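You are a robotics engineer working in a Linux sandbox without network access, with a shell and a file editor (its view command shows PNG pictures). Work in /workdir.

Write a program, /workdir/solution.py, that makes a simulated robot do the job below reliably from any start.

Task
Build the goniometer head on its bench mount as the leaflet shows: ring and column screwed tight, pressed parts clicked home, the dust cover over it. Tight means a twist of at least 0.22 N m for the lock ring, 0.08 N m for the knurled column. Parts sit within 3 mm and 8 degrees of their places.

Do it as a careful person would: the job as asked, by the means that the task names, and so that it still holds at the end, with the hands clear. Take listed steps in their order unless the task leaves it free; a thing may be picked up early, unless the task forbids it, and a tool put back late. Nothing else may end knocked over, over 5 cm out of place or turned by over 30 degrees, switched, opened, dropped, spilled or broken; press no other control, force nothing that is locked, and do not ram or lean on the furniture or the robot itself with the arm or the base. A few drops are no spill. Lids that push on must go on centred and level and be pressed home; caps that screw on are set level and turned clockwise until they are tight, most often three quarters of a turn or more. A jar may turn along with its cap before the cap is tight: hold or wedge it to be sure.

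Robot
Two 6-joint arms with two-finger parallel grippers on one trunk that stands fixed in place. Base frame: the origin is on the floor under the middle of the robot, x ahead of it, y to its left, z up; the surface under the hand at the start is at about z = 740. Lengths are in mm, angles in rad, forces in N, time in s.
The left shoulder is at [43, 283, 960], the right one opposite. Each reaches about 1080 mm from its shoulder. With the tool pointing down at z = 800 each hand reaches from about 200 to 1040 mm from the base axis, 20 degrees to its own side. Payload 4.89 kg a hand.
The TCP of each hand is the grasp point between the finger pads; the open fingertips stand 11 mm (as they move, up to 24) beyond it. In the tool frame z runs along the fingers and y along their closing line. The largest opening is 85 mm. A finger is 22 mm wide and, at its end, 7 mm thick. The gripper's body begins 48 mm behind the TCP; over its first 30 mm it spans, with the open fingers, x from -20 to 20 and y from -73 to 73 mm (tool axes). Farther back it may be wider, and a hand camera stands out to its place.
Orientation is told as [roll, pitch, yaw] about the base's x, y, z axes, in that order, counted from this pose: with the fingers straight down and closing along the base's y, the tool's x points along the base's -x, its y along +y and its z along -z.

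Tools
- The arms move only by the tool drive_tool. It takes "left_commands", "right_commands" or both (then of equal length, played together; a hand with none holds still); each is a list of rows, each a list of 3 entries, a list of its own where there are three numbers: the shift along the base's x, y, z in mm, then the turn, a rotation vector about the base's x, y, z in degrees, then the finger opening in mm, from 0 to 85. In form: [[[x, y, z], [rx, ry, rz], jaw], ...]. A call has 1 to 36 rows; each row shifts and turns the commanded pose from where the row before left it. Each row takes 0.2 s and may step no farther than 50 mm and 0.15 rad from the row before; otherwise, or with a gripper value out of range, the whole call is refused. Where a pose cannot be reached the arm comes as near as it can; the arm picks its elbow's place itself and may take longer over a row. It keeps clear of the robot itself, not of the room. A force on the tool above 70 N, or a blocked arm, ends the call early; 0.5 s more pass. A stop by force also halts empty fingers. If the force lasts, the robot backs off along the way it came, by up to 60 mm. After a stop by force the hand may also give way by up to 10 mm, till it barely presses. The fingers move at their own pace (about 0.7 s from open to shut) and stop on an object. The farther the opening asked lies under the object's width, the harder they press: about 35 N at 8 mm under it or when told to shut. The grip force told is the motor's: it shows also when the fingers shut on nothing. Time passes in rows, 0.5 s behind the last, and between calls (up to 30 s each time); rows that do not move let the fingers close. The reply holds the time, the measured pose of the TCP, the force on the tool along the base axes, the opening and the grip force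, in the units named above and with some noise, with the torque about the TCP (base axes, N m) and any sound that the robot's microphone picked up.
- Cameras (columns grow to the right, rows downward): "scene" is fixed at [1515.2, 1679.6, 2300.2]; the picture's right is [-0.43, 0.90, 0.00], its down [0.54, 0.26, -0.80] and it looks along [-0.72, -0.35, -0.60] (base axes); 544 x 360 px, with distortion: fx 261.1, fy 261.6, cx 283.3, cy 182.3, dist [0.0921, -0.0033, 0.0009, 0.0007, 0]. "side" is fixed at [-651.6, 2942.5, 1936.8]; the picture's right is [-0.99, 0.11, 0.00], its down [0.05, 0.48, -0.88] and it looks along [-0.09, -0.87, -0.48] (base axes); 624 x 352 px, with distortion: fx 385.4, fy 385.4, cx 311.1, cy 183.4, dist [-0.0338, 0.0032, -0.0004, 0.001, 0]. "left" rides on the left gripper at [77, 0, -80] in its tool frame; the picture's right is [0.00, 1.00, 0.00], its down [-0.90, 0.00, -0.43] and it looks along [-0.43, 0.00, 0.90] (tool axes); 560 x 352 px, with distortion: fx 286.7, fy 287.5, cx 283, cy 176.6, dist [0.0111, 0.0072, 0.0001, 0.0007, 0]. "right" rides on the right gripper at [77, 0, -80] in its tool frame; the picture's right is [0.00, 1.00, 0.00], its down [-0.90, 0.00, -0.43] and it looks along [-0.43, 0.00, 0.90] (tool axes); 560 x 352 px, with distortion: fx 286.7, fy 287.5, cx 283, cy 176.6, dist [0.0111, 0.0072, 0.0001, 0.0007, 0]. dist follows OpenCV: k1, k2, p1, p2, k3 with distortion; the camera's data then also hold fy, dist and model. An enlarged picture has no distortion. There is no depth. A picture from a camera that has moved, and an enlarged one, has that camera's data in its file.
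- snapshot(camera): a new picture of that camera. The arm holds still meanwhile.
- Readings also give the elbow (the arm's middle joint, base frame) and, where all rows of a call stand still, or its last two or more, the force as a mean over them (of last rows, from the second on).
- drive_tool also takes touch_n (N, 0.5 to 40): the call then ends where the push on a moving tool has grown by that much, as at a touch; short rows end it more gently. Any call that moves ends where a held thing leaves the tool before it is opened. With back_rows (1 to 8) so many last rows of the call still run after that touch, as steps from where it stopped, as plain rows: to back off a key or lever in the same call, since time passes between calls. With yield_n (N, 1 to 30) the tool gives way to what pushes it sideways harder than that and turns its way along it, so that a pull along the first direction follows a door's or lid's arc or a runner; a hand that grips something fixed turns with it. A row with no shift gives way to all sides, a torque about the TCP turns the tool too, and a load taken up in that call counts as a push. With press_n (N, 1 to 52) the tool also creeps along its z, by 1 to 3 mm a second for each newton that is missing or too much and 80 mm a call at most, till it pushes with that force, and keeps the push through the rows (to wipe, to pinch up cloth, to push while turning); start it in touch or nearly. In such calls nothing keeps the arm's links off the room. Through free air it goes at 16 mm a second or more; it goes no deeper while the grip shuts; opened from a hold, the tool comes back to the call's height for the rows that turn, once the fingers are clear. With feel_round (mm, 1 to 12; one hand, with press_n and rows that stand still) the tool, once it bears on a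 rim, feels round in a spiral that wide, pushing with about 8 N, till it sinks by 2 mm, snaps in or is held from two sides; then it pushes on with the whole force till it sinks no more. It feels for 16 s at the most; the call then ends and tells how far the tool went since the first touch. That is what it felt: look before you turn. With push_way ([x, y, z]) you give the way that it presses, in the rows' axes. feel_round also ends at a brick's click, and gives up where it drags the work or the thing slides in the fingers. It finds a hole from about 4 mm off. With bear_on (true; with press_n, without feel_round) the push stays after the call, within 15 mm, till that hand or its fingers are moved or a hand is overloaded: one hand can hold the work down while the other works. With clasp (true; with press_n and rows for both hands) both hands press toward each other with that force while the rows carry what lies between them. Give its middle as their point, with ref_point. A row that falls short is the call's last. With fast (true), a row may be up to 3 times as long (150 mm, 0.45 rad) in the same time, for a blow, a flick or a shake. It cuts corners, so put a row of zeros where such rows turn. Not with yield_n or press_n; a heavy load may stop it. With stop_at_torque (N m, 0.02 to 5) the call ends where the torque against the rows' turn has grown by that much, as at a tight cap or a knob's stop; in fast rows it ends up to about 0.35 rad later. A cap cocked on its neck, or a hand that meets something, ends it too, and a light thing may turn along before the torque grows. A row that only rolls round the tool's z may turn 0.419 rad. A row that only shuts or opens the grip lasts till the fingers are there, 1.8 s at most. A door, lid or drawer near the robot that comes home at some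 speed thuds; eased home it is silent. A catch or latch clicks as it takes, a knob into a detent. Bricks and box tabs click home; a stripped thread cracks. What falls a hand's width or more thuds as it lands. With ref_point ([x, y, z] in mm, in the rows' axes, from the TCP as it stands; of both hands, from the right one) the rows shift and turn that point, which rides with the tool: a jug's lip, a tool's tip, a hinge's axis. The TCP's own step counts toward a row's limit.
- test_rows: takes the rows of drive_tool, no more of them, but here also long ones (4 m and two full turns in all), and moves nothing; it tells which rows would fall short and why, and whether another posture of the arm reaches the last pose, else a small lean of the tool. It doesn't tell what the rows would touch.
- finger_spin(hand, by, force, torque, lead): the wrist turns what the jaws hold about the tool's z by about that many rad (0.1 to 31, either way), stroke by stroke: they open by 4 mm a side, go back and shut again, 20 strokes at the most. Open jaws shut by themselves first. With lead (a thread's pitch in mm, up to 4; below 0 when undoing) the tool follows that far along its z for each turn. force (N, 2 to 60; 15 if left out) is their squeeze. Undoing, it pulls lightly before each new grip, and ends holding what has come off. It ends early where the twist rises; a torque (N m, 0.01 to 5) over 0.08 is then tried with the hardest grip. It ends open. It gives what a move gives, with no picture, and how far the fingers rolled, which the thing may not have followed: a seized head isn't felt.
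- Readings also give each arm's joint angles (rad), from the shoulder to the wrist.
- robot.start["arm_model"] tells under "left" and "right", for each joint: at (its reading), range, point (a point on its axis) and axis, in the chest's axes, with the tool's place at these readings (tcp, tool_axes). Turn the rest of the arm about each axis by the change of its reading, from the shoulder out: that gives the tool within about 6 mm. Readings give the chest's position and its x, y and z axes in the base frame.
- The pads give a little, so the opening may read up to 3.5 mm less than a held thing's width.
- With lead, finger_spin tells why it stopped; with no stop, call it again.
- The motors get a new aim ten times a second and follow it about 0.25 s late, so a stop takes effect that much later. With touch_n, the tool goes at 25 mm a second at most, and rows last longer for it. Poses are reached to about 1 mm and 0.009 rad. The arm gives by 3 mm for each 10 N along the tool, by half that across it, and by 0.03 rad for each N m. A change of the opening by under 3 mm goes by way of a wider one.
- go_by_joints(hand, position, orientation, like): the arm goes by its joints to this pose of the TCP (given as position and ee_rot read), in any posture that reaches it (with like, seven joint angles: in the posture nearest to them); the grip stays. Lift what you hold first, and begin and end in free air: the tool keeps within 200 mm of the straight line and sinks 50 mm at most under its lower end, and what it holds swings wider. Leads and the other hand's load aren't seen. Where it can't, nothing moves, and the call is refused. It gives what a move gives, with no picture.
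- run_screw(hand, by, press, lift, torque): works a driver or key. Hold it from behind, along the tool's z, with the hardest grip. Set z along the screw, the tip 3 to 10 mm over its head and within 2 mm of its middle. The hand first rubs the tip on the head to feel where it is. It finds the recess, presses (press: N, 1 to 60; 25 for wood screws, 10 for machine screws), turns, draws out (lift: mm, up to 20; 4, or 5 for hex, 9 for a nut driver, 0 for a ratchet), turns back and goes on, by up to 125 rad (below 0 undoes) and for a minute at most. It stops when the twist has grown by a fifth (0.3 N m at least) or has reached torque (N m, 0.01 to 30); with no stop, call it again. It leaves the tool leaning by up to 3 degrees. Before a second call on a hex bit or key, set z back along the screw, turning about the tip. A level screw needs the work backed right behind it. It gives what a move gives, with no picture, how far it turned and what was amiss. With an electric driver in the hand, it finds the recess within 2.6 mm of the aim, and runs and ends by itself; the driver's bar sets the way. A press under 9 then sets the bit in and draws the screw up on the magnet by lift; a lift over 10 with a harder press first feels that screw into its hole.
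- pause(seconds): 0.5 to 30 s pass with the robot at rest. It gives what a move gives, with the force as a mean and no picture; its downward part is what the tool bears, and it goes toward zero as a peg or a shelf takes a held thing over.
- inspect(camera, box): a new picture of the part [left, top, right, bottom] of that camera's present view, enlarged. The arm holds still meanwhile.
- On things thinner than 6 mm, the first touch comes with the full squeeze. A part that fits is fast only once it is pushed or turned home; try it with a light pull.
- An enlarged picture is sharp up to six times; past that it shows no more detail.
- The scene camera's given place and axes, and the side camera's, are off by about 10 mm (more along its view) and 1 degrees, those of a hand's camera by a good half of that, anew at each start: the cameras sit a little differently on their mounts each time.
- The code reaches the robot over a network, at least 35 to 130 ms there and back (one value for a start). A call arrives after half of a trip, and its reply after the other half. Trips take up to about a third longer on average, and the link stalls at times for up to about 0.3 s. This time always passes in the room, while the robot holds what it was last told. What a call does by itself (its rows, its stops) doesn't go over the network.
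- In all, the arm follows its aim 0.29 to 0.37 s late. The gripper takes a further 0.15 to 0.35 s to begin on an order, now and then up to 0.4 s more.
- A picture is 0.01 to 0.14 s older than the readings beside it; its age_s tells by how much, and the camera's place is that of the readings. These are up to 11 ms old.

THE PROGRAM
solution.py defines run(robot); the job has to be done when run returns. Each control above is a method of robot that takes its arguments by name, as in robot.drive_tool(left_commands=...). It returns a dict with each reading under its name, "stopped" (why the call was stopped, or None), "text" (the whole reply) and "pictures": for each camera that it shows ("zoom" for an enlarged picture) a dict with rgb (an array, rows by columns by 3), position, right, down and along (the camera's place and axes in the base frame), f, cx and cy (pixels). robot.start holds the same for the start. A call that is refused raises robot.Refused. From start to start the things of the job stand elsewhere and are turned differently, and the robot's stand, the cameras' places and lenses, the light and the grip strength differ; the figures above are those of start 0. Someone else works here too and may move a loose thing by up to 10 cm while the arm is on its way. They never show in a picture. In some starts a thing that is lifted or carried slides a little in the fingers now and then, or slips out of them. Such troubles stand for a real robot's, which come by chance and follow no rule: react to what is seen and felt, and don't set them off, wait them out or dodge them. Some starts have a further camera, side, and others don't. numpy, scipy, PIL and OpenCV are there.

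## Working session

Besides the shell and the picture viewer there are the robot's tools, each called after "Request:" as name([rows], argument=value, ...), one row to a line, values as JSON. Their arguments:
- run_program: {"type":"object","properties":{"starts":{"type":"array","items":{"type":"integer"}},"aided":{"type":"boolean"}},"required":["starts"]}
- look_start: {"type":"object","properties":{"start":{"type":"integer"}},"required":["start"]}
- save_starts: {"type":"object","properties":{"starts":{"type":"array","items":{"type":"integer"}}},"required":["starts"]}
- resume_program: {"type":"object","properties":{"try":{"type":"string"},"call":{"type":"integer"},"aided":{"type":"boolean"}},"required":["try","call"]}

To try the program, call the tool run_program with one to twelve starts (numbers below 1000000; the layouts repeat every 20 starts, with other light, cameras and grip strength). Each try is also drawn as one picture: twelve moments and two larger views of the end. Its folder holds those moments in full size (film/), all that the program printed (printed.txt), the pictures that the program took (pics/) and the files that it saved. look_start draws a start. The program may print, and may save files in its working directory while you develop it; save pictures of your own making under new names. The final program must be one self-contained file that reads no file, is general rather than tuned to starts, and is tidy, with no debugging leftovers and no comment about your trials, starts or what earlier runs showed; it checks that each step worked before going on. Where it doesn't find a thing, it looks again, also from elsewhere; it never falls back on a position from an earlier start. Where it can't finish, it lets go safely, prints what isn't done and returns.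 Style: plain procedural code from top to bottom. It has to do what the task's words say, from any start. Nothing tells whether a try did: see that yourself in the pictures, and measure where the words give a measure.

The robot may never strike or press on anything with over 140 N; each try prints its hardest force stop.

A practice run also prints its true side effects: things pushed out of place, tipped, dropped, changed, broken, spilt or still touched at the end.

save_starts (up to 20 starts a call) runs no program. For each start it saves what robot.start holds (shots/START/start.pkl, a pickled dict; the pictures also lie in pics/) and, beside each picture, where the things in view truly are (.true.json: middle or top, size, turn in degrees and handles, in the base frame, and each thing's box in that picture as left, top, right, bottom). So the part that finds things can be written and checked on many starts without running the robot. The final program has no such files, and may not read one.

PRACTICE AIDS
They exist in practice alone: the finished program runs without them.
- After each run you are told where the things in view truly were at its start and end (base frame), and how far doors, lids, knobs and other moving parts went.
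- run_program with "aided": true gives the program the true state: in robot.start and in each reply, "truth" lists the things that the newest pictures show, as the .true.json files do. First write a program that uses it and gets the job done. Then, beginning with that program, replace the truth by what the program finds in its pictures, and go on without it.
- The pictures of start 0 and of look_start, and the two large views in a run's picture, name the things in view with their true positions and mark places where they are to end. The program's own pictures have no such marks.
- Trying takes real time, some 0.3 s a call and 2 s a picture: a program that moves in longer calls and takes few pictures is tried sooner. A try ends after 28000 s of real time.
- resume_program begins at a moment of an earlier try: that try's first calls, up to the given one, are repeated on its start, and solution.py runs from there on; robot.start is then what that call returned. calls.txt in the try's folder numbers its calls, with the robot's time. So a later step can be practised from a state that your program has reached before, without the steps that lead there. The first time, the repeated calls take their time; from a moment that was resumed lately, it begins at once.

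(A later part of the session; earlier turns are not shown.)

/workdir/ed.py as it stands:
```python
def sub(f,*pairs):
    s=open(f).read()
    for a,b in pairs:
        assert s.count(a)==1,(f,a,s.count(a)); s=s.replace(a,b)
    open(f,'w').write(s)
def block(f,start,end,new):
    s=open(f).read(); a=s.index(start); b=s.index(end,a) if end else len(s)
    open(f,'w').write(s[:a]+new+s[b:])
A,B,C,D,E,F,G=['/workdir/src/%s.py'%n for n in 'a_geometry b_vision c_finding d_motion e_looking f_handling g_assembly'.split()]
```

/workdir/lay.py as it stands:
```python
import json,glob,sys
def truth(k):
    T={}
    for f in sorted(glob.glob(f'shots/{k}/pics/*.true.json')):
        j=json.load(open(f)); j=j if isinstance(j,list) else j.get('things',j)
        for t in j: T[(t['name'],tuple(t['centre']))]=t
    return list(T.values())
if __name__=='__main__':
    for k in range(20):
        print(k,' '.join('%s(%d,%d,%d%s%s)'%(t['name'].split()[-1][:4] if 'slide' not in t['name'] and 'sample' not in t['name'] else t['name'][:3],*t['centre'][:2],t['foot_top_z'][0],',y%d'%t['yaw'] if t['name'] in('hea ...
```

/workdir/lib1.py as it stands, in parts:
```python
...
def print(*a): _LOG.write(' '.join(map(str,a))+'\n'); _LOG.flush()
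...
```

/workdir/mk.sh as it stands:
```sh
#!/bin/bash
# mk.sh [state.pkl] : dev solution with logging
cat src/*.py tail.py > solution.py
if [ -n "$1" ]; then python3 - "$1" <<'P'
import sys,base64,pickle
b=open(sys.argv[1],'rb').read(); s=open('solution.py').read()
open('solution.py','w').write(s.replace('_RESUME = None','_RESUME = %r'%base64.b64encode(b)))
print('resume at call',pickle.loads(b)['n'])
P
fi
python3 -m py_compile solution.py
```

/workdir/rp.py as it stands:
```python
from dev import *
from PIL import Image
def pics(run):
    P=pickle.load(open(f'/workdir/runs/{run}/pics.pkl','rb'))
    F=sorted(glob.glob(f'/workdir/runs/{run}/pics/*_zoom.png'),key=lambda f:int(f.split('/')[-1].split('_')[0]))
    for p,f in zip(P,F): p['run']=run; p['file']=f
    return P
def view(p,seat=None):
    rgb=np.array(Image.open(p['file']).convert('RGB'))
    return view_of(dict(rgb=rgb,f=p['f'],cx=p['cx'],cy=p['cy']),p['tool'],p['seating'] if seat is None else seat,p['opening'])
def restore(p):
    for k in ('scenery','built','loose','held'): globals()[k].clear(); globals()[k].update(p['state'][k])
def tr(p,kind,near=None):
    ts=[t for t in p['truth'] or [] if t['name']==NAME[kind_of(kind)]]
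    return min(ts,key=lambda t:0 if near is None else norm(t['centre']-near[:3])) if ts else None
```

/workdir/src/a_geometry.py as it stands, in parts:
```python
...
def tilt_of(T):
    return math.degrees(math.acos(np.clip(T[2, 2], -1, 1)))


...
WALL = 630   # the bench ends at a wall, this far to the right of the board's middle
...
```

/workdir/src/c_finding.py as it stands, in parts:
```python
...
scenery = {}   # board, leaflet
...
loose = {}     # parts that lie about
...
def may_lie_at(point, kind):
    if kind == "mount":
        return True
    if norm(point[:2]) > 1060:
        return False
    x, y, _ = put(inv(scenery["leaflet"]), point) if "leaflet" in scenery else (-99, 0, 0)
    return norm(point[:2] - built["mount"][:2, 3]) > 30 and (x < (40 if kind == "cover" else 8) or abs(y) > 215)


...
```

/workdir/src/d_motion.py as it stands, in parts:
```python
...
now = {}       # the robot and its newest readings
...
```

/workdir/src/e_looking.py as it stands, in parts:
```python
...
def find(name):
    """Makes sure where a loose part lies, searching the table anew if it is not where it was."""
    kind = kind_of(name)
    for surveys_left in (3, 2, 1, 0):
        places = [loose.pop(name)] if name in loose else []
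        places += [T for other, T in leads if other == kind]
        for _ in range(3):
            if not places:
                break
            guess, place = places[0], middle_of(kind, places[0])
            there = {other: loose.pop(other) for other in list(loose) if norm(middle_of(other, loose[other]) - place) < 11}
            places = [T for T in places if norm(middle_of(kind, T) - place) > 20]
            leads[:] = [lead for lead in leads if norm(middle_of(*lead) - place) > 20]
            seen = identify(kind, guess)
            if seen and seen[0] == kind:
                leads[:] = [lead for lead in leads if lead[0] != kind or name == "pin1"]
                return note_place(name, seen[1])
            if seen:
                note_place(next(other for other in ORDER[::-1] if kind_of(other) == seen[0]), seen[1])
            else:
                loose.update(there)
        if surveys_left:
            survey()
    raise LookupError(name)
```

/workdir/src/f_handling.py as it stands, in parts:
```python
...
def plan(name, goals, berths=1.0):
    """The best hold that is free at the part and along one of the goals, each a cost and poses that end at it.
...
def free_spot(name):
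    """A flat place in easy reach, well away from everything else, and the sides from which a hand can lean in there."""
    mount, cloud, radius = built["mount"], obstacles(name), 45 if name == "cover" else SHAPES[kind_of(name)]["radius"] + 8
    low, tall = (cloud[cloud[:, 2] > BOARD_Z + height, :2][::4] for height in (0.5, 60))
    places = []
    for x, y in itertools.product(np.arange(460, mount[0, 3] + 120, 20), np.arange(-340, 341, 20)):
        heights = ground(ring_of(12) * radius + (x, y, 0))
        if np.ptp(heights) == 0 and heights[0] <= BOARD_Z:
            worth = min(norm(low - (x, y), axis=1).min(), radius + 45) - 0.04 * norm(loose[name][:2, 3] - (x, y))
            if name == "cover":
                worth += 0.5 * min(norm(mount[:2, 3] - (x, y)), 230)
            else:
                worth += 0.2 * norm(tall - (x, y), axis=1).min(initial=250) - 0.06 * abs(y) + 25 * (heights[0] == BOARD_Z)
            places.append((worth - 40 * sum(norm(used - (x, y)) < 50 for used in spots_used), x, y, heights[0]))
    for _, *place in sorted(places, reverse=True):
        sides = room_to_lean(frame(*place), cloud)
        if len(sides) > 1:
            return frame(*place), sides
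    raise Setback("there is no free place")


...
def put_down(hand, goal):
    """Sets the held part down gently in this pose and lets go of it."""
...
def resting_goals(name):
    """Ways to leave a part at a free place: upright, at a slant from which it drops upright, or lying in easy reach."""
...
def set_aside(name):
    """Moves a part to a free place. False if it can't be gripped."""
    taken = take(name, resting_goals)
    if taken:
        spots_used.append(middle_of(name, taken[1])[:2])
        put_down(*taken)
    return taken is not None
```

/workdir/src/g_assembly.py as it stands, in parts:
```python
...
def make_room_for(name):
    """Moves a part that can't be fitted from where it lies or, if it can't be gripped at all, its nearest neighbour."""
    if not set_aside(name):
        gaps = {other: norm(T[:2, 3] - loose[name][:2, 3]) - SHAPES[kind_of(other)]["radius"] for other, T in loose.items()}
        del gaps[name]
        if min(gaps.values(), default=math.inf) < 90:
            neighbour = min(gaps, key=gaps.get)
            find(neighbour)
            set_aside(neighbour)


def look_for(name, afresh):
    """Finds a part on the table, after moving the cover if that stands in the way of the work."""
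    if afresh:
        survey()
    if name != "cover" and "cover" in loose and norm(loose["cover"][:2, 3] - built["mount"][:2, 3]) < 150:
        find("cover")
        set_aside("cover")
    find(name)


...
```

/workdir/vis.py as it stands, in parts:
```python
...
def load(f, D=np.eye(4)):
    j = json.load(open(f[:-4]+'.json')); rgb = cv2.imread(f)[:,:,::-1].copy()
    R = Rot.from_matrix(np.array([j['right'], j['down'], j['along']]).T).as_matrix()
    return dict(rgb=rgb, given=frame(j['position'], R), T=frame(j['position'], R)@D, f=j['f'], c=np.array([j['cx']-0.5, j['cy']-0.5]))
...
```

View /workdir/v.png

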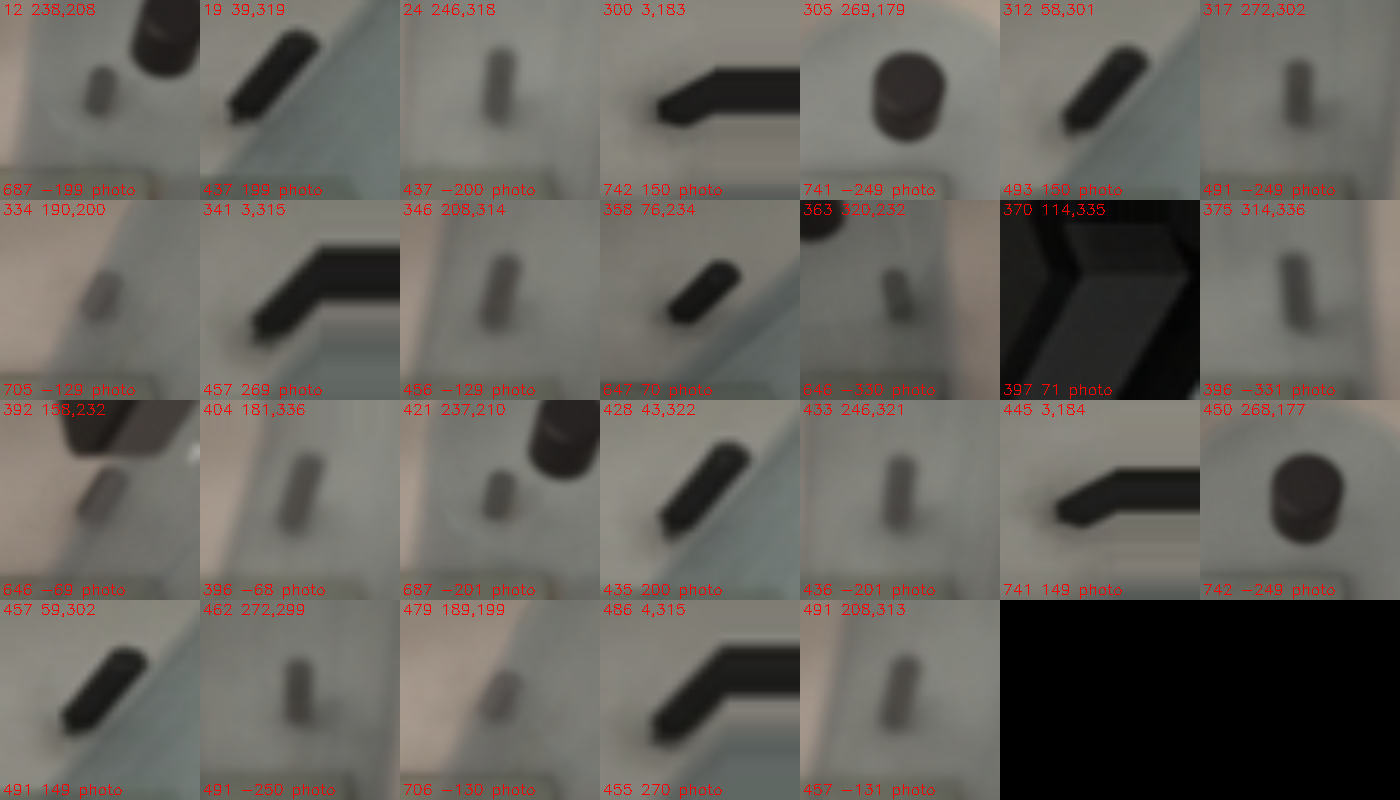

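```bash
cd /workdir && grep -vE "^ *#" runs/035_start438/log.txt | cut -c1-250 | awk '/^@fit_on pin2/{s=1} s' | grep -v "@survey"; grep -B3 -A3 "no place" runs/034_start428/log.txt | cut -c1-200; cat runs/033_start418/printed.txt; python3 - <<'E'
import lay
print([(t['name'],t['centre']) for t in lay.truth(18) if 'pin' in t['name'] or 'cover' in t['name']])
E
```

```text
@fit_on pin2 t471 call 280
 @identify pin [792.3 -1.6 753.9] y140.0 t89.8
 =identify None cpu3
 @identify pin [499.7 -144.1 740.0] y-32.4 t0.0
 =identify None cpu3
 @identify pin [791.9 -0.9 748.0] y2.6 t0.0
 =identify None cpu3
 =survey cover [781.8 -264.1 746.9] y-0.0 t0.3  | sample [620.1 -229.0 760.0] y-14.2 t0.0  | column [615.4 -307.7 740.0] y0.6 t0.0  | cup [503.8 -145.8 740.0] y-2.9 t0.0  cpu7
 @identify pin [508.0 -129.3 745.9] y-95.9 t89.8
 =identify cup [504.7 -144.8 740.0] y7.1 t0.0 ERR[-0.3 0.2 -0.0] dyaw-137.9 tilt0/0 cpu1
 =survey cover [783.0 -264.8 745.0] y0.0 t0.3  | sample [619.9 -229.5 760.0] y-1.3 t0.0  | column [615.0 -308.1 740.0] y4.2 t0.0  | cup [504.0 -144.8 740.0] y11.5 t0.0  cpu10
 @identify pin [501.6 -141.7 740.0] y-7.5 t0.0
 =identify None cpu3
 =survey cover [784.7 -260.2 742.8] y-0.1 t0.9  | sample [619.5 -229.9 760.0] y12.2 t0.0  | column [615.0 -307.5 740.0] y3.7 t0.0  | cup [505.0 -144.1 740.0] y-0.9 t0.0  | pin2 [491.4 -581.5 745.9] y3.5 t89.8  cpu7
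 @identify pin [491.4 -581.5 745.9] y3.5 t89.8
 !identify Setback('there is no place to look from')
 @back_off 
 =back_off None cpu0
 @identify pin [810.9 -581.5 745.9] y-176.9 t89.8
 !identify Setback('there is no place to look from')
 @back_off 
 =back_off None cpu0
 @identify pin [565.9 -581.5 745.9] y4.0 t89.8
 !identify Setback('there is no place to look from')
 @back_off 
 =back_off None cpu0
 =survey cover [786.9 -263.7 744.1] y0.0 t1.7  | sample [620.4 -228.9 760.0] y18.6 t0.0  | cup [504.3 -144.4 740.0] y4.3 t0.0  | column [615.0 -307.5 740.0] y3.7 t0.0  cpu5
 @identify pin [499.7 -139.6 740.0] y13.5 t0.0
 =identify None cpu3
 =survey cover [785.8 -261.6 743.6] y-0.0 t1.6  | sample [620.0 -229.1 760.0] y-1.0 t0.0  | column [615.3 -307.4 740.0] y4.2 t0.0  | cup [504.5 -144.9 740.0] y-2.9 t0.0  cpu7
 @identify pin [500.2 -143.7 740.0] y-35.3 t0.0
 =identify None cpu3
 =survey cover [781.6 -263.8 746.6] y0.0 t0.2  | sample [620.6 -228.9 760.0] y18.0 t0.0  | column [615.8 -307.7 740.0] y-4.3 t0.0  | cup [504.2 -145.6 740.0] y1.7 t0.0  cpu6
 @identify pin [500.5 -145.7 740.0] y-10.3 t0.0
 =identify None cpu3
 =survey cover [782.9 -264.1 745.5] y0.0 t0.4  | sample [620.1 -228.9 760.0] y3.7 t0.0  | column [615.1 -307.4 740.0] y4.9 t0.0  | cup [504.1 -144.7 740.0] y11.6 t0.0  cpu9
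 @identify pin [501.7 -141.6 740.0] y-5.2 t0.0
 =identify None cpu3
!fit_on LookupError('pin2')
@back_off 
=back_off None cpu0
END t701 calls 498
 @identify pin [460.3 -582.1 745.9] y3.8 t89.8
  #461 t779 r19 d[-52.2 -421.5 102.0] r[0 0 -90] j85  > [517.3 -412.5 989.6]  F[-0.1 0.5 -0.9] Mz-0.03 op85.0/0 
  #462 pic right ['view_from_above', 'look_at']
 !identify Setback('there is no place to look from')
 @back_off 
 =back_off None cpu0
 @identify pin [587.7 -300.9 740.0] y1.7 t0.0
ring: tight at 0.37 N m
rail: clicked home
pin1: clicked home
pin2: clicked home
column: tight at 0.18 N m
cup: clicked home
The head is built and covered.
[('orange sample pin', [620.0, -230.0, 771.0]), ('dust cover', [781.0, -264.0, 828.0]), ('stop pin', [653.0, -81.0, 763.0]), ('stop pin', [851.0, -269.0, 755.0])]
```

```bash
cd /workdir && export OMP_NUM_THREADS=1 OPENBLAS_NUM_THREADS=1; cat > e10.py <<'E'
exec(open('/workdir/ed.py').read())
sub(C,('''    if norm(point[:2]) > 1060:''','''    if norm(point[:2]) > 1060 or point[1] < scenery["board"][1, 3] - WALL + 35:'''))
sub(E,('''    for surveys_left in (3, 2, 1, 0):''','''    for surveys_left in (4, 3, 2, 1, 0):'''),
('''        if surveys_left:
''','''        if surveys_left == 2 and name != "cover" and "cover" in loose:   # the part may be hidden behind the cover
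            move_away("cover")
        if surveys_left:
'''))
sub(F,('''                worth += 0.5 * min(norm(mount[:2, 3] - (x, y)), 230)
''','''                worth += 0.5 * min(norm(mount[:2, 3] - (x, y)), 230) + min(norm(loose[name][:2, 3] - (x, y)), 190)
'''),
('''        put_down(*taken)
    return taken is not None
''','''        put_down(*taken)
    return taken is not None


def move_away(name):
    find(name)
    set_aside(name)
'''))
sub(G,('''            neighbour = min(gaps, key=gaps.get)
            find(neighbour)
            set_aside(neighbour)
''','''            move_away(min(gaps, key=gaps.get))
'''),('''        find("cover")
        set_aside("cover")
''','''        move_away("cover")
'''))
E
python3 e10.py; ./mk.sh; cat > w35.py <<'E'
from rp import *
for run,part in (('035_start438','pin2'),('035_start438','base'),('035_start436','base'),('035_start434','base'),('035_start433','ring'),('035_start426','base'),('035_start425','rail')):
    now.update(pickle.load(open('shots/%d/start.pkl'%(int(run[-3:])%20),'rb')))
    s=pickle.load(open(f'runs/{run}/state_{part}.pkl','rb'))
    for k in ('scenery','built','loose'): globals()[k].clear(); globals()[k].update(s[k])
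    ch=plan('cover',resting_goals('cover'))
    print(run,part,loose['cover'][:2,3].round(),ch and (ch[0],ch[4][:3,3].round(),round(tilt_of(ch[4])),round(min(norm(T[:2,3]-ch[4][:2,3]) for T in loose.values()))))
E
python3 w35.py; python3 smoke.py 19 | tail -1; ./mk.sh runs/035_start438/state_pin2.pkl
```

```text
035_start438 pin2 [ 784. -263.] ('right', array([ 520., -340.,  740.]), 0, 100)
035_start438 base [ 784. -263.] ('right', array([ 520., -340.,  740.]), 0, 100)
035_start436 base [ 581. -409.] ('right', array([ 460., -200.,  740.]), 0, 104)
035_start434 base [ 770. -343.] ('right', array([720., 120., 748.]), 0, 112)
035_start433 ring [ 694. -350.] ('right', array([ 500., -340.,  740.]), 0, 115)
035_start426 base [ 733. -188.] ('right', array([ 460., -320.,  740.]), 0, 106)
035_start425 rail [ 720. -254.] ('right', array([ 460., -260.,  740.]), 0, 112)
The head is built and covered.
resume at call 280
```

Request:
resume_program(try="035_start438", call=280, aided=true)

```text
start 438: the program ran to its end; ended at 1130 s after 511 calls; force stops 0; side effects: none; picture: runs/036_start438/film.png
truly, at the start (base frame, mm): head base middle [752.0, -121.0, 763.0], turned -8.0 degrees; lower slide middle [581.0, 316.0, 757.0], turned -70.0 degrees; orange sample pin middle [620.0, -230.0, 771.0], turned -90.0 degrees; dust cover middle [781.0, -264.0, 828.0], turned -169.0 degrees; lock ring middle [549.0, 29.0, 754.0], turned 169.0 degrees; rail plate middle [782.0, 26.0, 755.0], turned -43.0 degrees; stop pin middle [653.0, -81.0, 763.0], turned 44.0 degrees; stop pin middle [851.0, -269.0, 755.0], turned 136.0 degrees; knurled column middle [615.0, -308.0, 755.0], turned 16.0 degrees; pin cup middle [505.0, -145.0, 747.0], turned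 55.0 degrees; bench mount middle [670.0, 20.0, 767.0], turned -90.0 degrees; goniometer head board middle [690.0, 20.0, 752.0], turned -90.0 degrees; goniometer head leaflet middle [947.0, 35.0, 873.0], turned -88.0 degrees
truly, at the end (base frame, mm): head base middle [670.0, 20.0, 795.0], turned -90.0 degrees; lower slide middle [667.0, 20.0, 821.0], turned -91.0 degrees; upper slide middle [670.0, 20.0, 833.0], turned -91.0 degrees; orange sample pin middle [670.0, 20.0, 880.0], turned -63.0 degrees; dust cover middle [671.0, 20.0, 840.0], turned 167.0 degrees; lock ring middle [670.0, 20.0, 782.0], turned 151.0 degrees; rail plate middle [670.0, 24.0, 811.0], turned -90.0 degrees; stop pin middle [671.0, 41.0, 820.0], turned -15.0 degrees; stop pin middle [649.0, 20.0, 832.0], turned 120.0 degrees; knurled column middle [670.0, 20.0, 850.0], turned 1.0 degrees; pin cup middle [670.0, 20.0, 866.0], turned 87.0 degrees; bench mount middle [670.0, 20.0, 767.0], turned -90.0 degrees; goniometer head board middle [690.0, 20.0, 752.0], turned -90.0 degrees; goniometer head leaflet middle [947.0, 35.0, 873.0], turned -88.0 degrees
truly, parts that move: brown carton back bottom flap turns from 90 (shut) to 0 (open) degrees: 0 at the start, 0 to 0 on the way, 0 at the end; brown carton back wall turns from 90 (shut) to 0 (open) degrees: 178 at the start, 178 to 178 on the way, 178 at the end; brown carton left bottom flap turns from 90 (shut) to 0 (open) degrees: 0 at the start, 0 to 0 on the way, 0 at the end
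pin2: it has left the fingers
pin2: there is no place to look from
pin2: there is no place to look from
pin2: clicked home
column: tight at 0.19 N m
cup: it has slid in the fingers
cup: it has left the fingers
cup: clicked home
The head is built and covered.
```

```bash
cd /workdir; r=$(ls -d runs/036*); grep -vE "^ *#" $r/log.txt | cut -c1-200 | head -60
```

```text
@fit_on pin2 t471 call 0
 @identify pin [792.3 -1.6 753.9] y140.0 t89.8
 =identify None cpu3
 @identify pin [499.7 -144.1 740.0] y-32.4 t0.0
 =identify None cpu3
 @identify pin [791.9 -0.9 748.0] y2.6 t0.0
 =identify None cpu3
 @survey 
 =survey cover [784.6 -262.1 744.1] y0.0 t1.2  | sample [620.2 -229.3 760.0] y1.5 t0.0  | column [615.6 -307.6 740.0] y-0.9 t0.0  | cup [504.7 -145.0 740.0] y-1.0 t0.0  cpu8
 @identify pin [500.0 -144.0 740.0] y-20.1 t0.0
 =identify None cpu3
 @survey 
 =survey cover [781.5 -264.4 746.9] y-0.0 t0.2  | sample [620.1 -229.3 760.0] y10.6 t0.0  | column [615.6 -307.8 740.0] y-0.1 t0.0  | cup [503.9 -146.0 740.0] y-6.1 t0.0  cpu6
 @identify pin [500.1 -146.2 740.0] y1.8 t0.0
 =identify None cpu3
 @identify cover [781.5 -264.4 746.9] y-0.0 t0.2
 =identify cover [781.1 -263.8 748.3] y0.0 t0.1 ERR[0.0 0.2 0.3] dyaw79.0 tilt0/0 cpu0
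 @set_aside 
  @plan cover
  =plan right w20+12 tip[0.0 0.0 146.0] yaw-12/0 lean0/0 cpu0
  @pick cover
   ~ [0.61, 0.61]
   ~ [0.57, 0.57]
  =pick True held [0.4 0.4 170.8] [-0.1 0.3 -0.0] ERR[-1.2 0.2 0.3] dyaw79.0 tilt0/0 cpu0
  @put_down 
  !put_down Setback('it has left the fingers')
 !set_aside Setback('it has left the fingers')
 @back_off 
 =back_off None cpu0
 @survey 
 =survey cover [783.2 -264.3 744.0] y0.0 t0.2  | sample [619.7 -229.0 760.0] y-2.7 t0.0  | column [615.1 -307.4 740.0] y6.8 t0.0  | cup [504.5 -144.8 740.0] y7.7 t0.0  cpu9
 @identify pin [502.3 -141.6 740.0] y-6.8 t0.0
 =identify None cpu3
 @survey 
 =survey cover [813.1 -254.8 748.0] y0.2 t11.6  | sample [620.2 -229.5 760.0] y20.3 t0.0  | column [615.7 -307.3 740.0] y-4.0 t0.0  | cup [504.6 -144.4 740.0] y1.1 t0.0  | pin2 [495.5 -581.4 745.9] y3
 @identify pin [495.5 -581.4 745.9] y3.5 t89.8
 !identify Setback('there is no place to look from')
 @back_off 
 =back_off None cpu0
 @identify pin [499.5 -135.1 740.0] y0.0 t0.0
 =identify None cpu2
 @identify pin [744.6 -581.3 745.9] y-176.3 t89.8
 !identify Setback('there is no place to look from')
 @back_off 
 =back_off None cpu0
 @survey 
 =survey cover [785.7 -263.1 746.9] y-0.0 t1.5  | sample [619.8 -228.8 760.0] y14.8 t0.0  | cup [504.0 -144.5 740.0] y-2.7 t0.0  | column [615.7 -307.3 740.0] y-4.0 t0.0  cpu5
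 @identify pin [500.1 -140.0 740.0] y5.2 t0.0
 =identify None cpu3
 @survey 
 =survey cover [784.6 -261.8 743.9] y-0.0 t1.3  | sample [619.9 -229.1 760.0] y-3.6 t0.0  | column [614.9 -307.6 740.0] y0.2 t0.0  | cup [504.1 -145.2 740.0] y-6.5 t0.0  cpu7
 @identify pin [500.0 -143.9 740.0] y5.8 t0.0
 =identify None cpu3
 @survey 
 =survey cover [782.2 -264.2 745.8] y-0.0 t0.4  | sample [619.9 -229.4 760.0] y5.0 t0.0  | column [615.4 -308.0 740.0] y-0.6 t0.0  | cup [503.9 -145.8 740.0] y-4.1 t0.0  cpu8
 @identify pin [500.3 -145.8 740.0] y11.9 t0.0
 =identify None cpu3
 @identify cover [782.2 -264.2 745.8] y-0.0 t0.4
 =identify cover [781.0 -263.3 748.3] y-0.0 t0.2 ERR[-0.2 -0.4 0.3] dyaw79.0 tilt0/0 cpu0
 @set_aside 
```

```bash
cd /workdir; cat src/*.py > solution.py; python3 -m py_compile solution.py && echo ok; grep -nE "pickle|open\(|truth|_log|DEV" solution.py; python3 -m pyflakes solution.py 2>/dev/null | head; r=$(ls -d runs/036*); grep -vE "^ *#" $r/log.txt | cut -c1-160 | sed -n 60,90p; grep -B6 -m1 LOST $r/log.txt | cut -c1-200; grep -n "WALL" src/*.py; ps aux --sort=-%cpu | head -4 | cut -c1-150
```

```text
ok
 @set_aside 
  @plan cover
  =plan right w20+12 tip[0.0 0.0 146.0] yaw21/0 lean0/0 cpu0
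  @pick cover
   ~ [0.61, 0.61]
   ~ [0.64, 0.64]
  =pick True held [-0.3 -0.1 170.3] [0.0 0.0 0.0] ERR[-1.1 -0.2 0.7] dyaw78.7 tilt0/0 cpu0
  @put_down 
  =put_down None cpu0
 =set_aside True cpu0
 @survey 
 =survey cover [502.7 -261.6 737.4] y-0.0 t0.5  | sample [619.3 -228.6 760.0] y25.0 t0.0  | column [614.3 -307.1 740.0] y4.9 t0.0  | pin2 [849.9 -268.3 740.0] y
 @identify pin [849.9 -268.3 740.0] y1.5 t0.0
 =identify pin [850.6 -268.3 740.0] y0.5 t0.0 ERR[-0.4 0.7 0.0] dyaw134.5 tilt0/0 cpu1
 @plan pin2
 =plan right w12+12 tip[0.0 0.0 19.5] yaw22/7 lean0/0 cpu0
 @pick pin2
  ~ [0.81, 0.81]
  ~ [0.66, 0.8]
 =pick True held [0.2 0.3 43.8] [0.0 -0.0 0.0] ERR[-0.2 -0.2 0.4] dyaw134.3 tilt0/1 cpu0
 @insert 
  @has_slid 
  ~ [0.8]
  =has_slid False held [0.2 0.3 43.8] [0.0 -0.0 0.0] ERR[-0.4 0.1 0.5] dyaw134.0 tilt0/1 cpu0
  @measure_head 
  ~ [0.54, 0.53, 0.65, 0.59]
  =measure_head mount [670.1 20.0 748.0] y-0.5 t0.0 ERR[0.1 -0.0 -0.0] dyaw-0.5 tilt0/0 | upper [670.1 20.0 823.0] y-0.1 t0.0 ERR[-0.9 1.0 -0.0] dyaw-0.1 tilt0/
 =insert True cpu0
 @where_on_head 
  @measure_head 
  ~ [0.58, 0.48, 0.44, 0.49]
   #81 t573 r1 d[0.0 0.0 0.0] r[-0 0 0] j0  > [780.2 -263.7 919.1]  F[0.1 -0.4 0.3] Mz0.04 op19.9/30 
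   #82 pic right ['pick', 'look_at']
   ~ [0.57, 0.57]
   #83 t575 r5 d[0.0 0.0 24.0] r[-0 0 0] j0  > [779.8 -263.0 943.1]  F[-0.5 -0.3 -1.4] Mz0.05 op19.9/30 
  =pick True held [0.4 0.4 170.8] [-0.1 0.3 -0.0] ERR[-1.2 0.2 0.3] dyaw79.0 tilt0/0 cpu0
  @put_down 
   #84 LOST 0.2, 960.1] | chest axes: [[1.0, -0.0005, 0.0001], [0.0005, 1.0, 0.0003], [-0.0001, -0.0003, 1.0]] | stopped in row 7 (right hand): the held thing left the tool; the commanded pose is now 
src/a_geometry.py:176:WALL = 630   # the bench ends at a wall, this far to the right of the board's middle
src/c_finding.py:186:    if norm(point[:2]) > 1060 or point[1] < scenery["board"][1, 3] - WALL + 35:
src/d_motion.py:183:    if "board" in scenery and balls[:, 1].min() < scenery["board"][1, 3] - WALL + 92:
USER       PID %CPU %MEM    VSZ   RSS TTY      STAT START   TIME COMMAND
root       449  0.4  0.0      0     0 ?        I    12:37   1:37 [kdamond.0]
root         1  0.4  0.3  65484 13056 ?        S<Ll 12:37   1:30 /process_api --firecracker-init --addr 0.0.0.0:2024 --max-ws-buffer-size 32768 --bloc
```

Request:
run_program(starts=[451,452,453,454,455,456,457,458])

```text
start 451: the program ran to its end; ended at 932 s after 547 calls; force stops 0; side effects: none; picture: runs/037_start451/film.png
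truly, at the start (base frame, mm): head base middle [817.0, -41.0, 763.0], turned -97.0 degrees; lower slide middle [574.0, -85.0, 757.0], turned 136.0 degrees; upper slide middle [766.0, 119.0, 758.0], turned 116.0 degrees; orange sample pin middle [620.0, -280.0, 771.0], turned -90.0 degrees; dust cover middle [705.0, -236.0, 828.0], turned 51.0 degrees; lock ring middle [728.0, 218.0, 756.0], turned -91.0 degrees; rail plate middle [815.0, 259.0, 755.0], turned 91.0 degrees; stop pin middle [782.0, -1.0, 763.0], turned 69.0 degrees; knurled column middle [598.0, -364.0, 755.0], turned -43.0 degrees; bench mount middle [670.0, -30.0, 767.0], turned -90.0 degrees; goniometer head board middle [690.0, -30.0, 752.0], turned -90.0 degrees; goniometer head leaflet middle [962.0, -77.0, 873.0], turned -90.0 degrees
truly, at the end (base frame, mm): head base middle [670.0, -30.0, 795.0], turned -89.0 degrees; lower slide middle [666.0, -29.0, 821.0], turned -91.0 degrees; upper slide middle [669.0, -29.0, 833.0], turned -91.0 degrees; orange sample pin middle [669.0, -29.0, 880.0], turned -120.0 degrees; dust cover middle [670.0, -31.0, 840.0], turned 51.0 degrees; lock ring middle [670.0, -30.0, 782.0], turned -79.0 degrees; rail plate middle [670.0, -26.0, 811.0], turned -91.0 degrees; stop pin middle [671.0, -8.0, 820.0], turned 5.0 degrees; stop pin middle [648.0, -29.0, 832.0], turned -21.0 degrees; knurled column middle [669.0, -29.0, 850.0], turned -37.0 degrees; pin cup middle [669.0, -29.0, 866.0], turned -82.0 degrees; bench mount middle [670.0, -30.0, 767.0], turned -91.0 degrees; goniometer head board middle [690.0, -30.0, 752.0], turned -90.0 degrees; goniometer head leaflet middle [962.0, -77.0, 873.0], turned -90.0 degrees; teal t-shirt middle [428.0, 722.0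, 764.0]; laundry basket middle [535.0, 725.0, 785.0], turned 0.0 degrees
truly, parts that move: brown carton back bottom flap turns from 90 (shut) to 0 (open) degrees: 0 at the start, 0 to 0 on the way, 0 at the end; brown carton back wall turns from 90 (shut) to 0 (open) degrees: 178 at the start, 178 to 178 on the way, 178 at the end; brown carton front bottom flap turns from 90 (shut) to 0 (open) degrees: 0 at the start, 0 to 0 on the way, 0 at the end
ring: it has slid in the fingers
ring: it is not where it was
ring: tight at 0.43 N m
rail: clicked home
pin1: clicked home
pin2: clicked home
column: tight at 0.17 N m
cup: clicked home
The head is built and covered.

start 452: the program ran to its end; ended at 891 s after 551 calls; force stops 0; side effects: none; picture: runs/037_start452/film.png
truly, at the start (base frame, mm): head base middle [707.0, 309.0, 763.0], turned 42.0 degrees; lower slide middle [379.0, 244.0, 749.0], turned 29.0 degrees; upper slide middle [466.0, 104.0, 750.0], turned -48.0 degrees; orange sample pin middle [570.0, -230.0, 771.0], turned -90.0 degrees; dust cover middle [426.0, -95.0, 820.0], turned 125.0 degrees; lock ring middle [549.0, 117.0, 756.0], turned 104.0 degrees; rail plate middle [464.0, 0.0, 747.0], turned 162.0 degrees; stop pin middle [551.0, -169.0, 763.0], turned -1.0 degrees; stop pin middle [635.0, 159.0, 763.0], turned -36.0 degrees; knurled column middle [637.0, 220.0, 763.0], turned 102.0 degrees; pin cup middle [589.0, -315.0, 747.0], turned 100.0 degrees; bench mount middle [620.0, 20.0, 767.0], turned -90.0 degrees; goniometer head board middle [640.0, 20.0, 752.0], turned -90.0 degrees
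truly, at the end (base frame, mm): head base middle [621.0, 20.0, 795.0], turned -92.0 degrees; lower slide middle [617.0, 20.0, 821.0], turned -91.0 degrees; upper slide middle [620.0, 20.0, 833.0], turned 87.0 degrees; orange sample pin middle [620.0, 21.0, 880.0], turned -102.0 degrees; dust cover middle [620.0, 20.0, 840.0], turned 127.0 degrees; lock ring middle [621.0, 20.0, 782.0], turned 100.0 degrees; rail plate middle [621.0, 24.0, 811.0], turned -90.0 degrees; stop pin middle [621.0, 42.0, 820.0], turned -73.0 degrees; stop pin middle [599.0, 21.0, 832.0], turned -16.0 degrees; knurled column middle [620.0, 20.0, 850.0], turned 96.0 degrees; pin cup middle [620.0, 20.0, 866.0], turned 56.0 degrees; bench mount middle [621.0, 20.0, 767.0], turned -90.0 degrees; goniometer head board middle [640.0, 20.0, 752.0], turned -90.0 degrees; goniometer head leaflet middle [910.0, 15.0, 873.0], turned -91.0 degrees
truly, parts that move: brown carton back bottom flap turns from 90 (shut) to 0 (open) degrees: 0 at the start, 0 to 0 on the way, 0 at the end
ring: it is not where it was
ring: tight at 0.42 N m
rail: clicked home
pin1: it has left the fingers
pin1: clicked home
pin2: clicked home
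column: it has slid in the fingers
column: tight at 0.17 N m
cup: clicked home
The head is built and covered.

start 453: the program ran to its end; ended at 948 s after 583 calls; force stops 0; side effects: none; picture: runs/037_start453/film.png
truly, at the start (base frame, mm): head base middle [713.0, 82.0, 763.0], turned 104.0 degrees; lower slide middle [498.0, 266.0, 755.0], turned -151.0 degrees; upper slide middle [684.0, -97.0, 758.0], turned 156.0 degrees; orange sample pin middle [570.0, -230.0, 771.0], turned -90.0 degrees; dust cover middle [694.0, -350.0, 820.0], turned 52.0 degrees; lock ring middle [649.0, 187.0, 756.0], turned -21.0 degrees; rail plate middle [503.0, -84.0, 754.0], turned -11.0 degrees; stop pin middle [625.0, -135.0, 763.0], turned -156.0 degrees; knurled column middle [768.0, -240.0, 763.0], turned 27.0 degrees; pin cup middle [499.0, -191.0, 747.0], turned 52.0 degrees; bench mount middle [620.0, 20.0, 767.0], turned -90.0 degrees; goniometer head board middle [640.0, 20.0, 752.0], turned -90.0 degrees; goniometer head leaflet middle [900.0, 50.0, 873.0], turned -90.0 degrees
truly, at the end (base frame, mm): head base middle [620.0, 20.0, 795.0], turned -92.0 degrees; lower slide middle [616.0, 20.0, 821.0], turned -92.0 degrees; upper slide middle [620.0, 20.0, 833.0], turned -92.0 degrees; orange sample pin middle [620.0, 19.0, 880.0], turned -74.0 degrees; dust cover middle [619.0, 19.0, 840.0], turned 52.0 degrees; lock ring middle [620.0, 20.0, 782.0], turned -41.0 degrees; rail plate middle [620.0, 24.0, 811.0], turned -91.0 degrees; stop pin middle [599.0, 20.0, 832.0], turned -47.0 degrees; stop pin middle [620.0, 41.0, 820.0], turned 142.0 degrees; knurled column middle [620.0, 20.0, 850.0], turned 15.0 degrees;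 pin cup middle [620.0, 20.0, 866.0], turned 50.0 degrees; bench mount middle [620.0, 20.0, 767.0], turned -91.0 degrees; goniometer head board middle [640.0, 20.0, 752.0], turned -90.0 degrees; goniometer head leaflet middle [900.0, 50.0, 873.0], turned -90.0 degrees
truly, parts that move: brown carton back bottom flap turns from 90 (shut) to 0 (open) degrees: 0 at the start, 0 to 0 on the way, 0 at the end
ring: it has left the fingers
ring: tight at 0.46 N m
rail: clicked home
pin1: clicked home
pin2: it has left the fingers
pin2: clicked home
column: tight at 0.21 N m
cup: clicked home
The head is built and covered.

start 454: the program ran to its end; ended at 1555 s after 907 calls; force stops 0; side effects: none; picture: runs/037_start454/film.png
truly, at the start (base frame, mm): head base middle [742.0, 12.0, 763.0], turned 6.0 degrees; lower slide middle [755.0, 236.0, 756.0], turned 113.0 degrees; upper slide middle [604.0, 14.0, 758.0], turned 95.0 degrees; orange sample pin middle [570.0, -330.0, 771.0], turned -90.0 degrees; dust cover middle [786.0, -343.0, 826.0], turned 179.0 degrees; lock ring middle [528.0, 102.0, 756.0], turned -1.0 degrees; rail plate middle [504.0, -260.0, 753.0], turned 97.0 degrees; stop pin middle [581.0, -232.0, 763.0], turned 126.0 degrees; stop pin middle [539.0, -109.0, 763.0], turned -117.0 degrees; knurled column middle [792.0, -217.0, 751.0], turned 95.0 degrees; pin cup middle [690.0, -283.0, 755.0], turned 65.0 degrees; bench mount middle [620.0, -80.0, 767.0], turned -90.0 degrees; goniometer head board middle [640.0, -80.0, 752.0], turned -90.0 degrees
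truly, at the end (base frame, mm): head base middle [621.0, -80.0, 795.0], turned -89.0 degrees; lower slide middle [617.0, -80.0, 821.0], turned -92.0 degrees; upper slide middle [621.0, -80.0, 833.0], turned -93.0 degrees; orange sample pin middle [621.0, -81.0, 880.0], turned -79.0 degrees; dust cover middle [620.0, -82.0, 840.0], turned 178.0 degrees; lock ring middle [621.0, -80.0, 782.0], turned -19.0 degrees; rail plate middle [621.0, -76.0, 811.0], turned -91.0 degrees; stop pin middle [600.0, -80.0, 832.0], turned 124.0 degrees; stop pin middle [622.0, -59.0, 820.0], turned 167.0 degrees; knurled column middle [621.0, -80.0, 850.0], turned 116.0 degrees; pin cup middle [621.0, -80.0, 866.0], turned 77.0 degrees; bench mount middle [621.0, -80.0, 767.0], turned -91.0 degrees; goniometer head board middle [640.0, -80.0, 752.0], turned -90.0 degrees; goniometer head leaflet middle [900.0, -80.0, 873.0], turned -90.0 degrees; teal t-shirt middle [379.0, 672.0, 764.0]; laundry basket middle [485.0, 675.0, 785.0], turned 0.0 degrees
truly, parts that move: brown carton back top flap turns from 90 (shut) to 0 (open) degrees: 0 at the start, 0 to 0 on the way, 0 at the end; brown carton front top flap turns from 90 (shut) to 0 (open) degrees: 0 at the start, 0 to 0 on the way, 0 at the end
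ring: tight at 0.42 N m
rail: clicked home
lower: it has slid in the fingers
lower: it has left the fingers
pin1: clicked home
upper: it has left the fingers
upper: it has left the fingers
upper: it would not go home
upper: it has left the fingers
pin2: clicked home
column: tight at 0.19 N m
cup: it has slid in the fingers
cup: clicked home
The head is built and covered.

start 455: the program ran to its end; ended at 788 s after 486 calls; force stops 0; side effects: none; picture: runs/037_start455/film.png
truly, at the start (base frame, mm): head base middle [577.0, 141.0, 763.0], turned 23.0 degrees; lower slide middle [710.0, -26.0, 757.0], turned 38.0 degrees; upper slide middle [468.0, 37.0, 758.0], turned 9.0 degrees; orange sample pin middle [520.0, -330.0, 771.0], turned -90.0 degrees; dust cover middle [698.0, -291.0, 828.0], turned -91.0 degrees; lock ring middle [443.0, 200.0, 753.0], turned 140.0 degrees; rail plate middle [615.0, -230.0, 755.0], turned 3.0 degrees; stop pin middle [627.0, -348.0, 763.0], turned -44.0 degrees; stop pin middle [451.0, -237.0, 755.0], turned 8.0 degrees; knurled column middle [690.0, -212.0, 763.0], turned -83.0 degrees; pin cup middle [528.0, -268.0, 755.0], turned 125.0 degrees; bench mount middle [570.0, -80.0, 767.0], turned -90.0 degrees; goniometer head board middle [590.0, -80.0, 752.0], turned -90.0 degrees; goniometer head leaflet middle [850.0, 32.0, 873.0], turned -90.0 degrees
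truly, at the end (base frame, mm): head base middle [570.0, -80.0, 795.0], turned -91.0 degrees; lower slide middle [566.0, -80.0, 821.0], turned -92.0 degrees; upper slide middle [570.0, -80.0, 833.0], turned 87.0 degrees; orange sample pin middle [569.0, -80.0, 880.0], turned -88.0 degrees; dust cover middle [570.0, -81.0, 840.0], turned -77.0 degrees; lock ring middle [570.0, -80.0, 782.0], turned 109.0 degrees; rail plate middle [570.0, -76.0, 811.0], turned -91.0 degrees; stop pin middle [570.0, -59.0, 820.0], turned -91.0 degrees; stop pin middle [549.0, -79.0, 832.0], turned 8.0 degrees; knurled column middle [570.0, -80.0, 850.0], turned -25.0 degrees; pin cup middle [570.0, -80.0, 866.0], turned 133.0 degrees; bench mount middle [570.0, -80.0, 767.0], turned -90.0 degrees; goniometer head board middle [590.0, -80.0, 752.0], turned -90.0 degrees; goniometer head leaflet middle [850.0, 32.0, 873.0], turned -90.0 degrees; laundry basket middle [435.0, 675.0, 785.0], turned 0.0 degrees; teal t-shirt middle [328.0, 672.0, 764.0]
truly, parts that move: brown carton left bottom flap turns from 90 (shut) to 0 (open) degrees: 0 at the start, 0 to 0 on the way, 0 at the end
ring: tight at 0.43 N m
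rail: clicked home
lower: it is not where it was
pin1: clicked home
pin2: clicked home
column: tight at 0.21 N m
cup: clicked home
The head is built and covered.

start 456: the program ran to its end; ended at 1011 s after 627 calls; force stops 0; side effects: none; picture: runs/037_start456/film.png
truly, at the start (base frame, mm): head base middle [594.0, 164.0, 763.0], turned -169.0 degrees; lower slide middle [749.0, 243.0, 757.0], turned 56.0 degrees; orange sample pin middle [570.0, -280.0, 771.0], turned -90.0 degrees; dust cover middle [579.0, -407.0, 820.0], turned -1.0 degrees; lock ring middle [673.0, 186.0, 756.0], turned 146.0 degrees; rail plate middle [733.0, -123.0, 755.0], turned -75.0 degrees; stop pin middle [486.0, -105.0, 746.0], turned -89.0 degrees; stop pin middle [495.0, -306.0, 746.0], turned 94.0 degrees; knurled column middle [479.0, 58.0, 755.0], turned -83.0 degrees; pin cup middle [518.0, 37.0, 755.0], turned 19.0 degrees; bench mount middle [620.0, -30.0, 767.0], turned -90.0 degrees; goniometer head board middle [640.0, -30.0, 752.0], turned -90.0 degrees; goniometer head leaflet middle [890.0, -86.0, 873.0], turned -89.0 degrees
truly, at the end (base frame, mm): head base middle [619.0, -30.0, 795.0], turned -90.0 degrees; lower slide middle [616.0, -30.0, 821.0], turned -91.0 degrees; upper slide middle [619.0, -30.0, 833.0], turned 89.0 degrees; orange sample pin middle [619.0, -30.0, 880.0], turned -79.0 degrees; dust cover middle [621.0, -30.0, 840.0], turned 0.0 degrees; lock ring middle [620.0, -30.0, 782.0], turned 121.0 degrees; rail plate middle [620.0, -26.0, 811.0], turned -90.0 degrees; stop pin middle [620.0, -9.0, 820.0], turned 39.0 degrees; stop pin middle [598.0, -30.0, 832.0], turned -106.0 degrees; knurled column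 middle [619.0, -30.0, 850.0], turned -76.0 degrees; pin cup middle [619.0, -30.0, 866.0], turned 25.0 degrees; bench mount middle [620.0, -30.0, 767.0], turned -90.0 degrees; goniometer head board middle [640.0, -30.0, 752.0], turned -90.0 degrees; goniometer head leaflet middle [890.0, -86.0, 873.0], turned -89.0 degrees; teal t-shirt middle [379.0, 722.0, 764.0]; laundry basket middle [485.0, 725.0, 785.0], turned 0.0 degrees
truly, parts that move: brown carton back top flap turns from 90 (shut) to 0 (open) degrees: 0 at the start, 0 to 0 on the way, 0 at the end; brown carton front top flap turns from 90 (shut) to 0 (open) degrees: 0 at the start, 0 to 0 on the way, 0 at the end; brown carton left top flap turns from 90 (shut) to 0 (open) degrees: 0 at the start, 0 to 0 on the way, 0 at the end
base: it is not where it was
ring: it has slid in the fingers
ring: tight at 0.44 N m
rail: clicked home
lower: it has left the fingers
pin1: clicked home
pin2: clicked home
column: tight at 0.18 N m
cup: clicked home
The head is built and covered.

start 457: the program ran to its end; ended at 833 s after 503 calls; force stops 0; side effects: none; picture: runs/037_start457/film.png
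truly, at the start (base frame, mm): head base middle [543.0, -73.0, 759.0], turned -91.0 degrees; lower slide middle [588.0, 342.0, 755.0], turned 117.0 degrees; upper slide middle [600.0, 110.0, 758.0], turned 27.0 degrees; orange sample pin middle [605.0, -130.0, 767.0], turned -105.0 degrees; dust cover middle [789.0, -207.0, 828.0], turned -108.0 degrees; lock ring middle [789.0, 121.0, 756.0], turned 168.0 degrees; rail plate middle [767.0, -73.0, 755.0], turned 8.0 degrees; stop pin middle [523.0, 102.0, 755.0], turned -46.0 degrees; stop pin middle [518.0, -199.0, 755.0], turned 98.0 degrees; knurled column middle [707.0, -60.0, 763.0], turned 100.0 degrees; pin cup middle [679.0, -234.0, 755.0], turned -152.0 degrees; bench mount middle [670.0, 20.0, 767.0], turned -90.0 degrees; goniometer head board middle [690.0, 20.0, 752.0], turned -90.0 degrees; goniometer head leaflet middle [943.0, 101.0, 873.0], turned -88.0 degrees
truly, at the end (base frame, mm): head base middle [670.0, 19.0, 795.0], turned -90.0 degrees; lower slide middle [666.0, 19.0, 821.0], turned -91.0 degrees; upper slide middle [670.0, 19.0, 833.0], turned 89.0 degrees; orange sample pin middle [670.0, 19.0, 880.0], turned -106.0 degrees; dust cover middle [670.0, 18.0, 840.0], turned -111.0 degrees; lock ring middle [670.0, 19.0, 782.0], turned 143.0 degrees; rail plate middle [670.0, 23.0, 811.0], turned -90.0 degrees; stop pin middle [670.0, 41.0, 820.0], turned -122.0 degrees; stop pin middle [649.0, 20.0, 832.0], turned 89.0 degrees; knurled column middle [670.0, 19.0, 850.0], turned 101.0 degrees; pin cup middle [670.0, 19.0, 866.0], turned -155.0 degrees; bench mount middle [670.0, 19.0, 767.0], turned -90.0 degrees; goniometer head board middle [690.0, 20.0, 752.0], turned -90.0 degrees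; goniometer head leaflet middle [943.0, 101.0, 873.0], turned -88.0 degrees
truly, parts that move: brown carton back top flap turns from 90 (shut) to 0 (open) degrees: 0 at the start, 0 to 0 on the way, 0 at the end
ring: tight at 0.42 N m
rail: clicked home
pin1: clicked home
pin2: clicked home
column: tight at 0.18 N m
cup: clicked home
The head is built and covered.

start 458: the program ran to its end; ended at 823 s after 494 calls; force stops 0; side effects: none; picture: runs/037_start458/film.png
truly, at the start (base frame, mm): head base middle [752.0, -121.0, 763.0], turned -8.0 degrees; lower slide middle [581.0, 316.0, 757.0], turned -70.0 degrees; upper slide middle [471.0, 143.0, 750.0], turned 158.0 degrees; orange sample pin middle [620.0, -230.0, 771.0], turned -90.0 degrees; dust cover middle [781.0, -264.0, 828.0], turned -170.0 degrees; lock ring middle [549.0, 29.0, 754.0], turned 169.0 degrees; rail plate middle [782.0, 26.0, 755.0], turned -43.0 degrees; stop pin middle [653.0, -81.0, 763.0], turned 44.0 degrees; stop pin middle [851.0, -269.0, 755.0], turned 136.0 degrees; knurled column middle [615.0, -308.0, 755.0], turned 16.0 degrees; pin cup middle [505.0, -145.0, 747.0], turned 55.0 degrees; bench mount middle [670.0, 20.0, 767.0], turned -90.0 degrees; goniometer head board middle [690.0, 20.0, 752.0], turned -90.0 degrees; goniometer head leaflet middle [947.0, 35.0, 873.0], turned -88.0 degrees
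truly, at the end (base frame, mm): head base middle [670.0, 19.0, 795.0], turned -88.0 degrees; lower slide middle [666.0, 20.0, 821.0], turned -92.0 degrees; upper slide middle [670.0, 20.0, 833.0], turned -93.0 degrees; orange sample pin middle [669.0, 20.0, 880.0], turned -81.0 degrees; dust cover middle [670.0, 19.0, 840.0], turned -170.0 degrees; lock ring middle [670.0, 20.0, 782.0], turned 139.0 degrees; rail plate middle [670.0, 23.0, 811.0], turned -90.0 degrees; stop pin middle [649.0, 20.0, 832.0], turned 41.0 degrees; stop pin middle [670.0, 41.0, 820.0], turned -59.0 degrees; knurled column middle [670.0, 20.0, 850.0], turned 17.0 degrees; pin cup middle [670.0, 20.0, 866.0], turned 59.0 degrees; bench mount middle [670.0, 20.0, 767.0], turned -91.0 degrees; goniometer head board middle [690.0, 20.0, 752.0], turned -90.0 degrees; goniometer head leaflet middle [947.0, 35.0, 873.0], turned -88.0 degrees
ring: tight at 0.46 N m
rail: clicked home
pin1: clicked home
upper: it has left the fingers
pin2: clicked home
column: tight at 0.21 N m
cup: clicked home
The head is built and covered.
```

```bash
cd /workdir; cp -r src src_bak10; md5sum solution.py
```

```text
4320256a95f3449089c323f2076b6fbf  solution.py
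```

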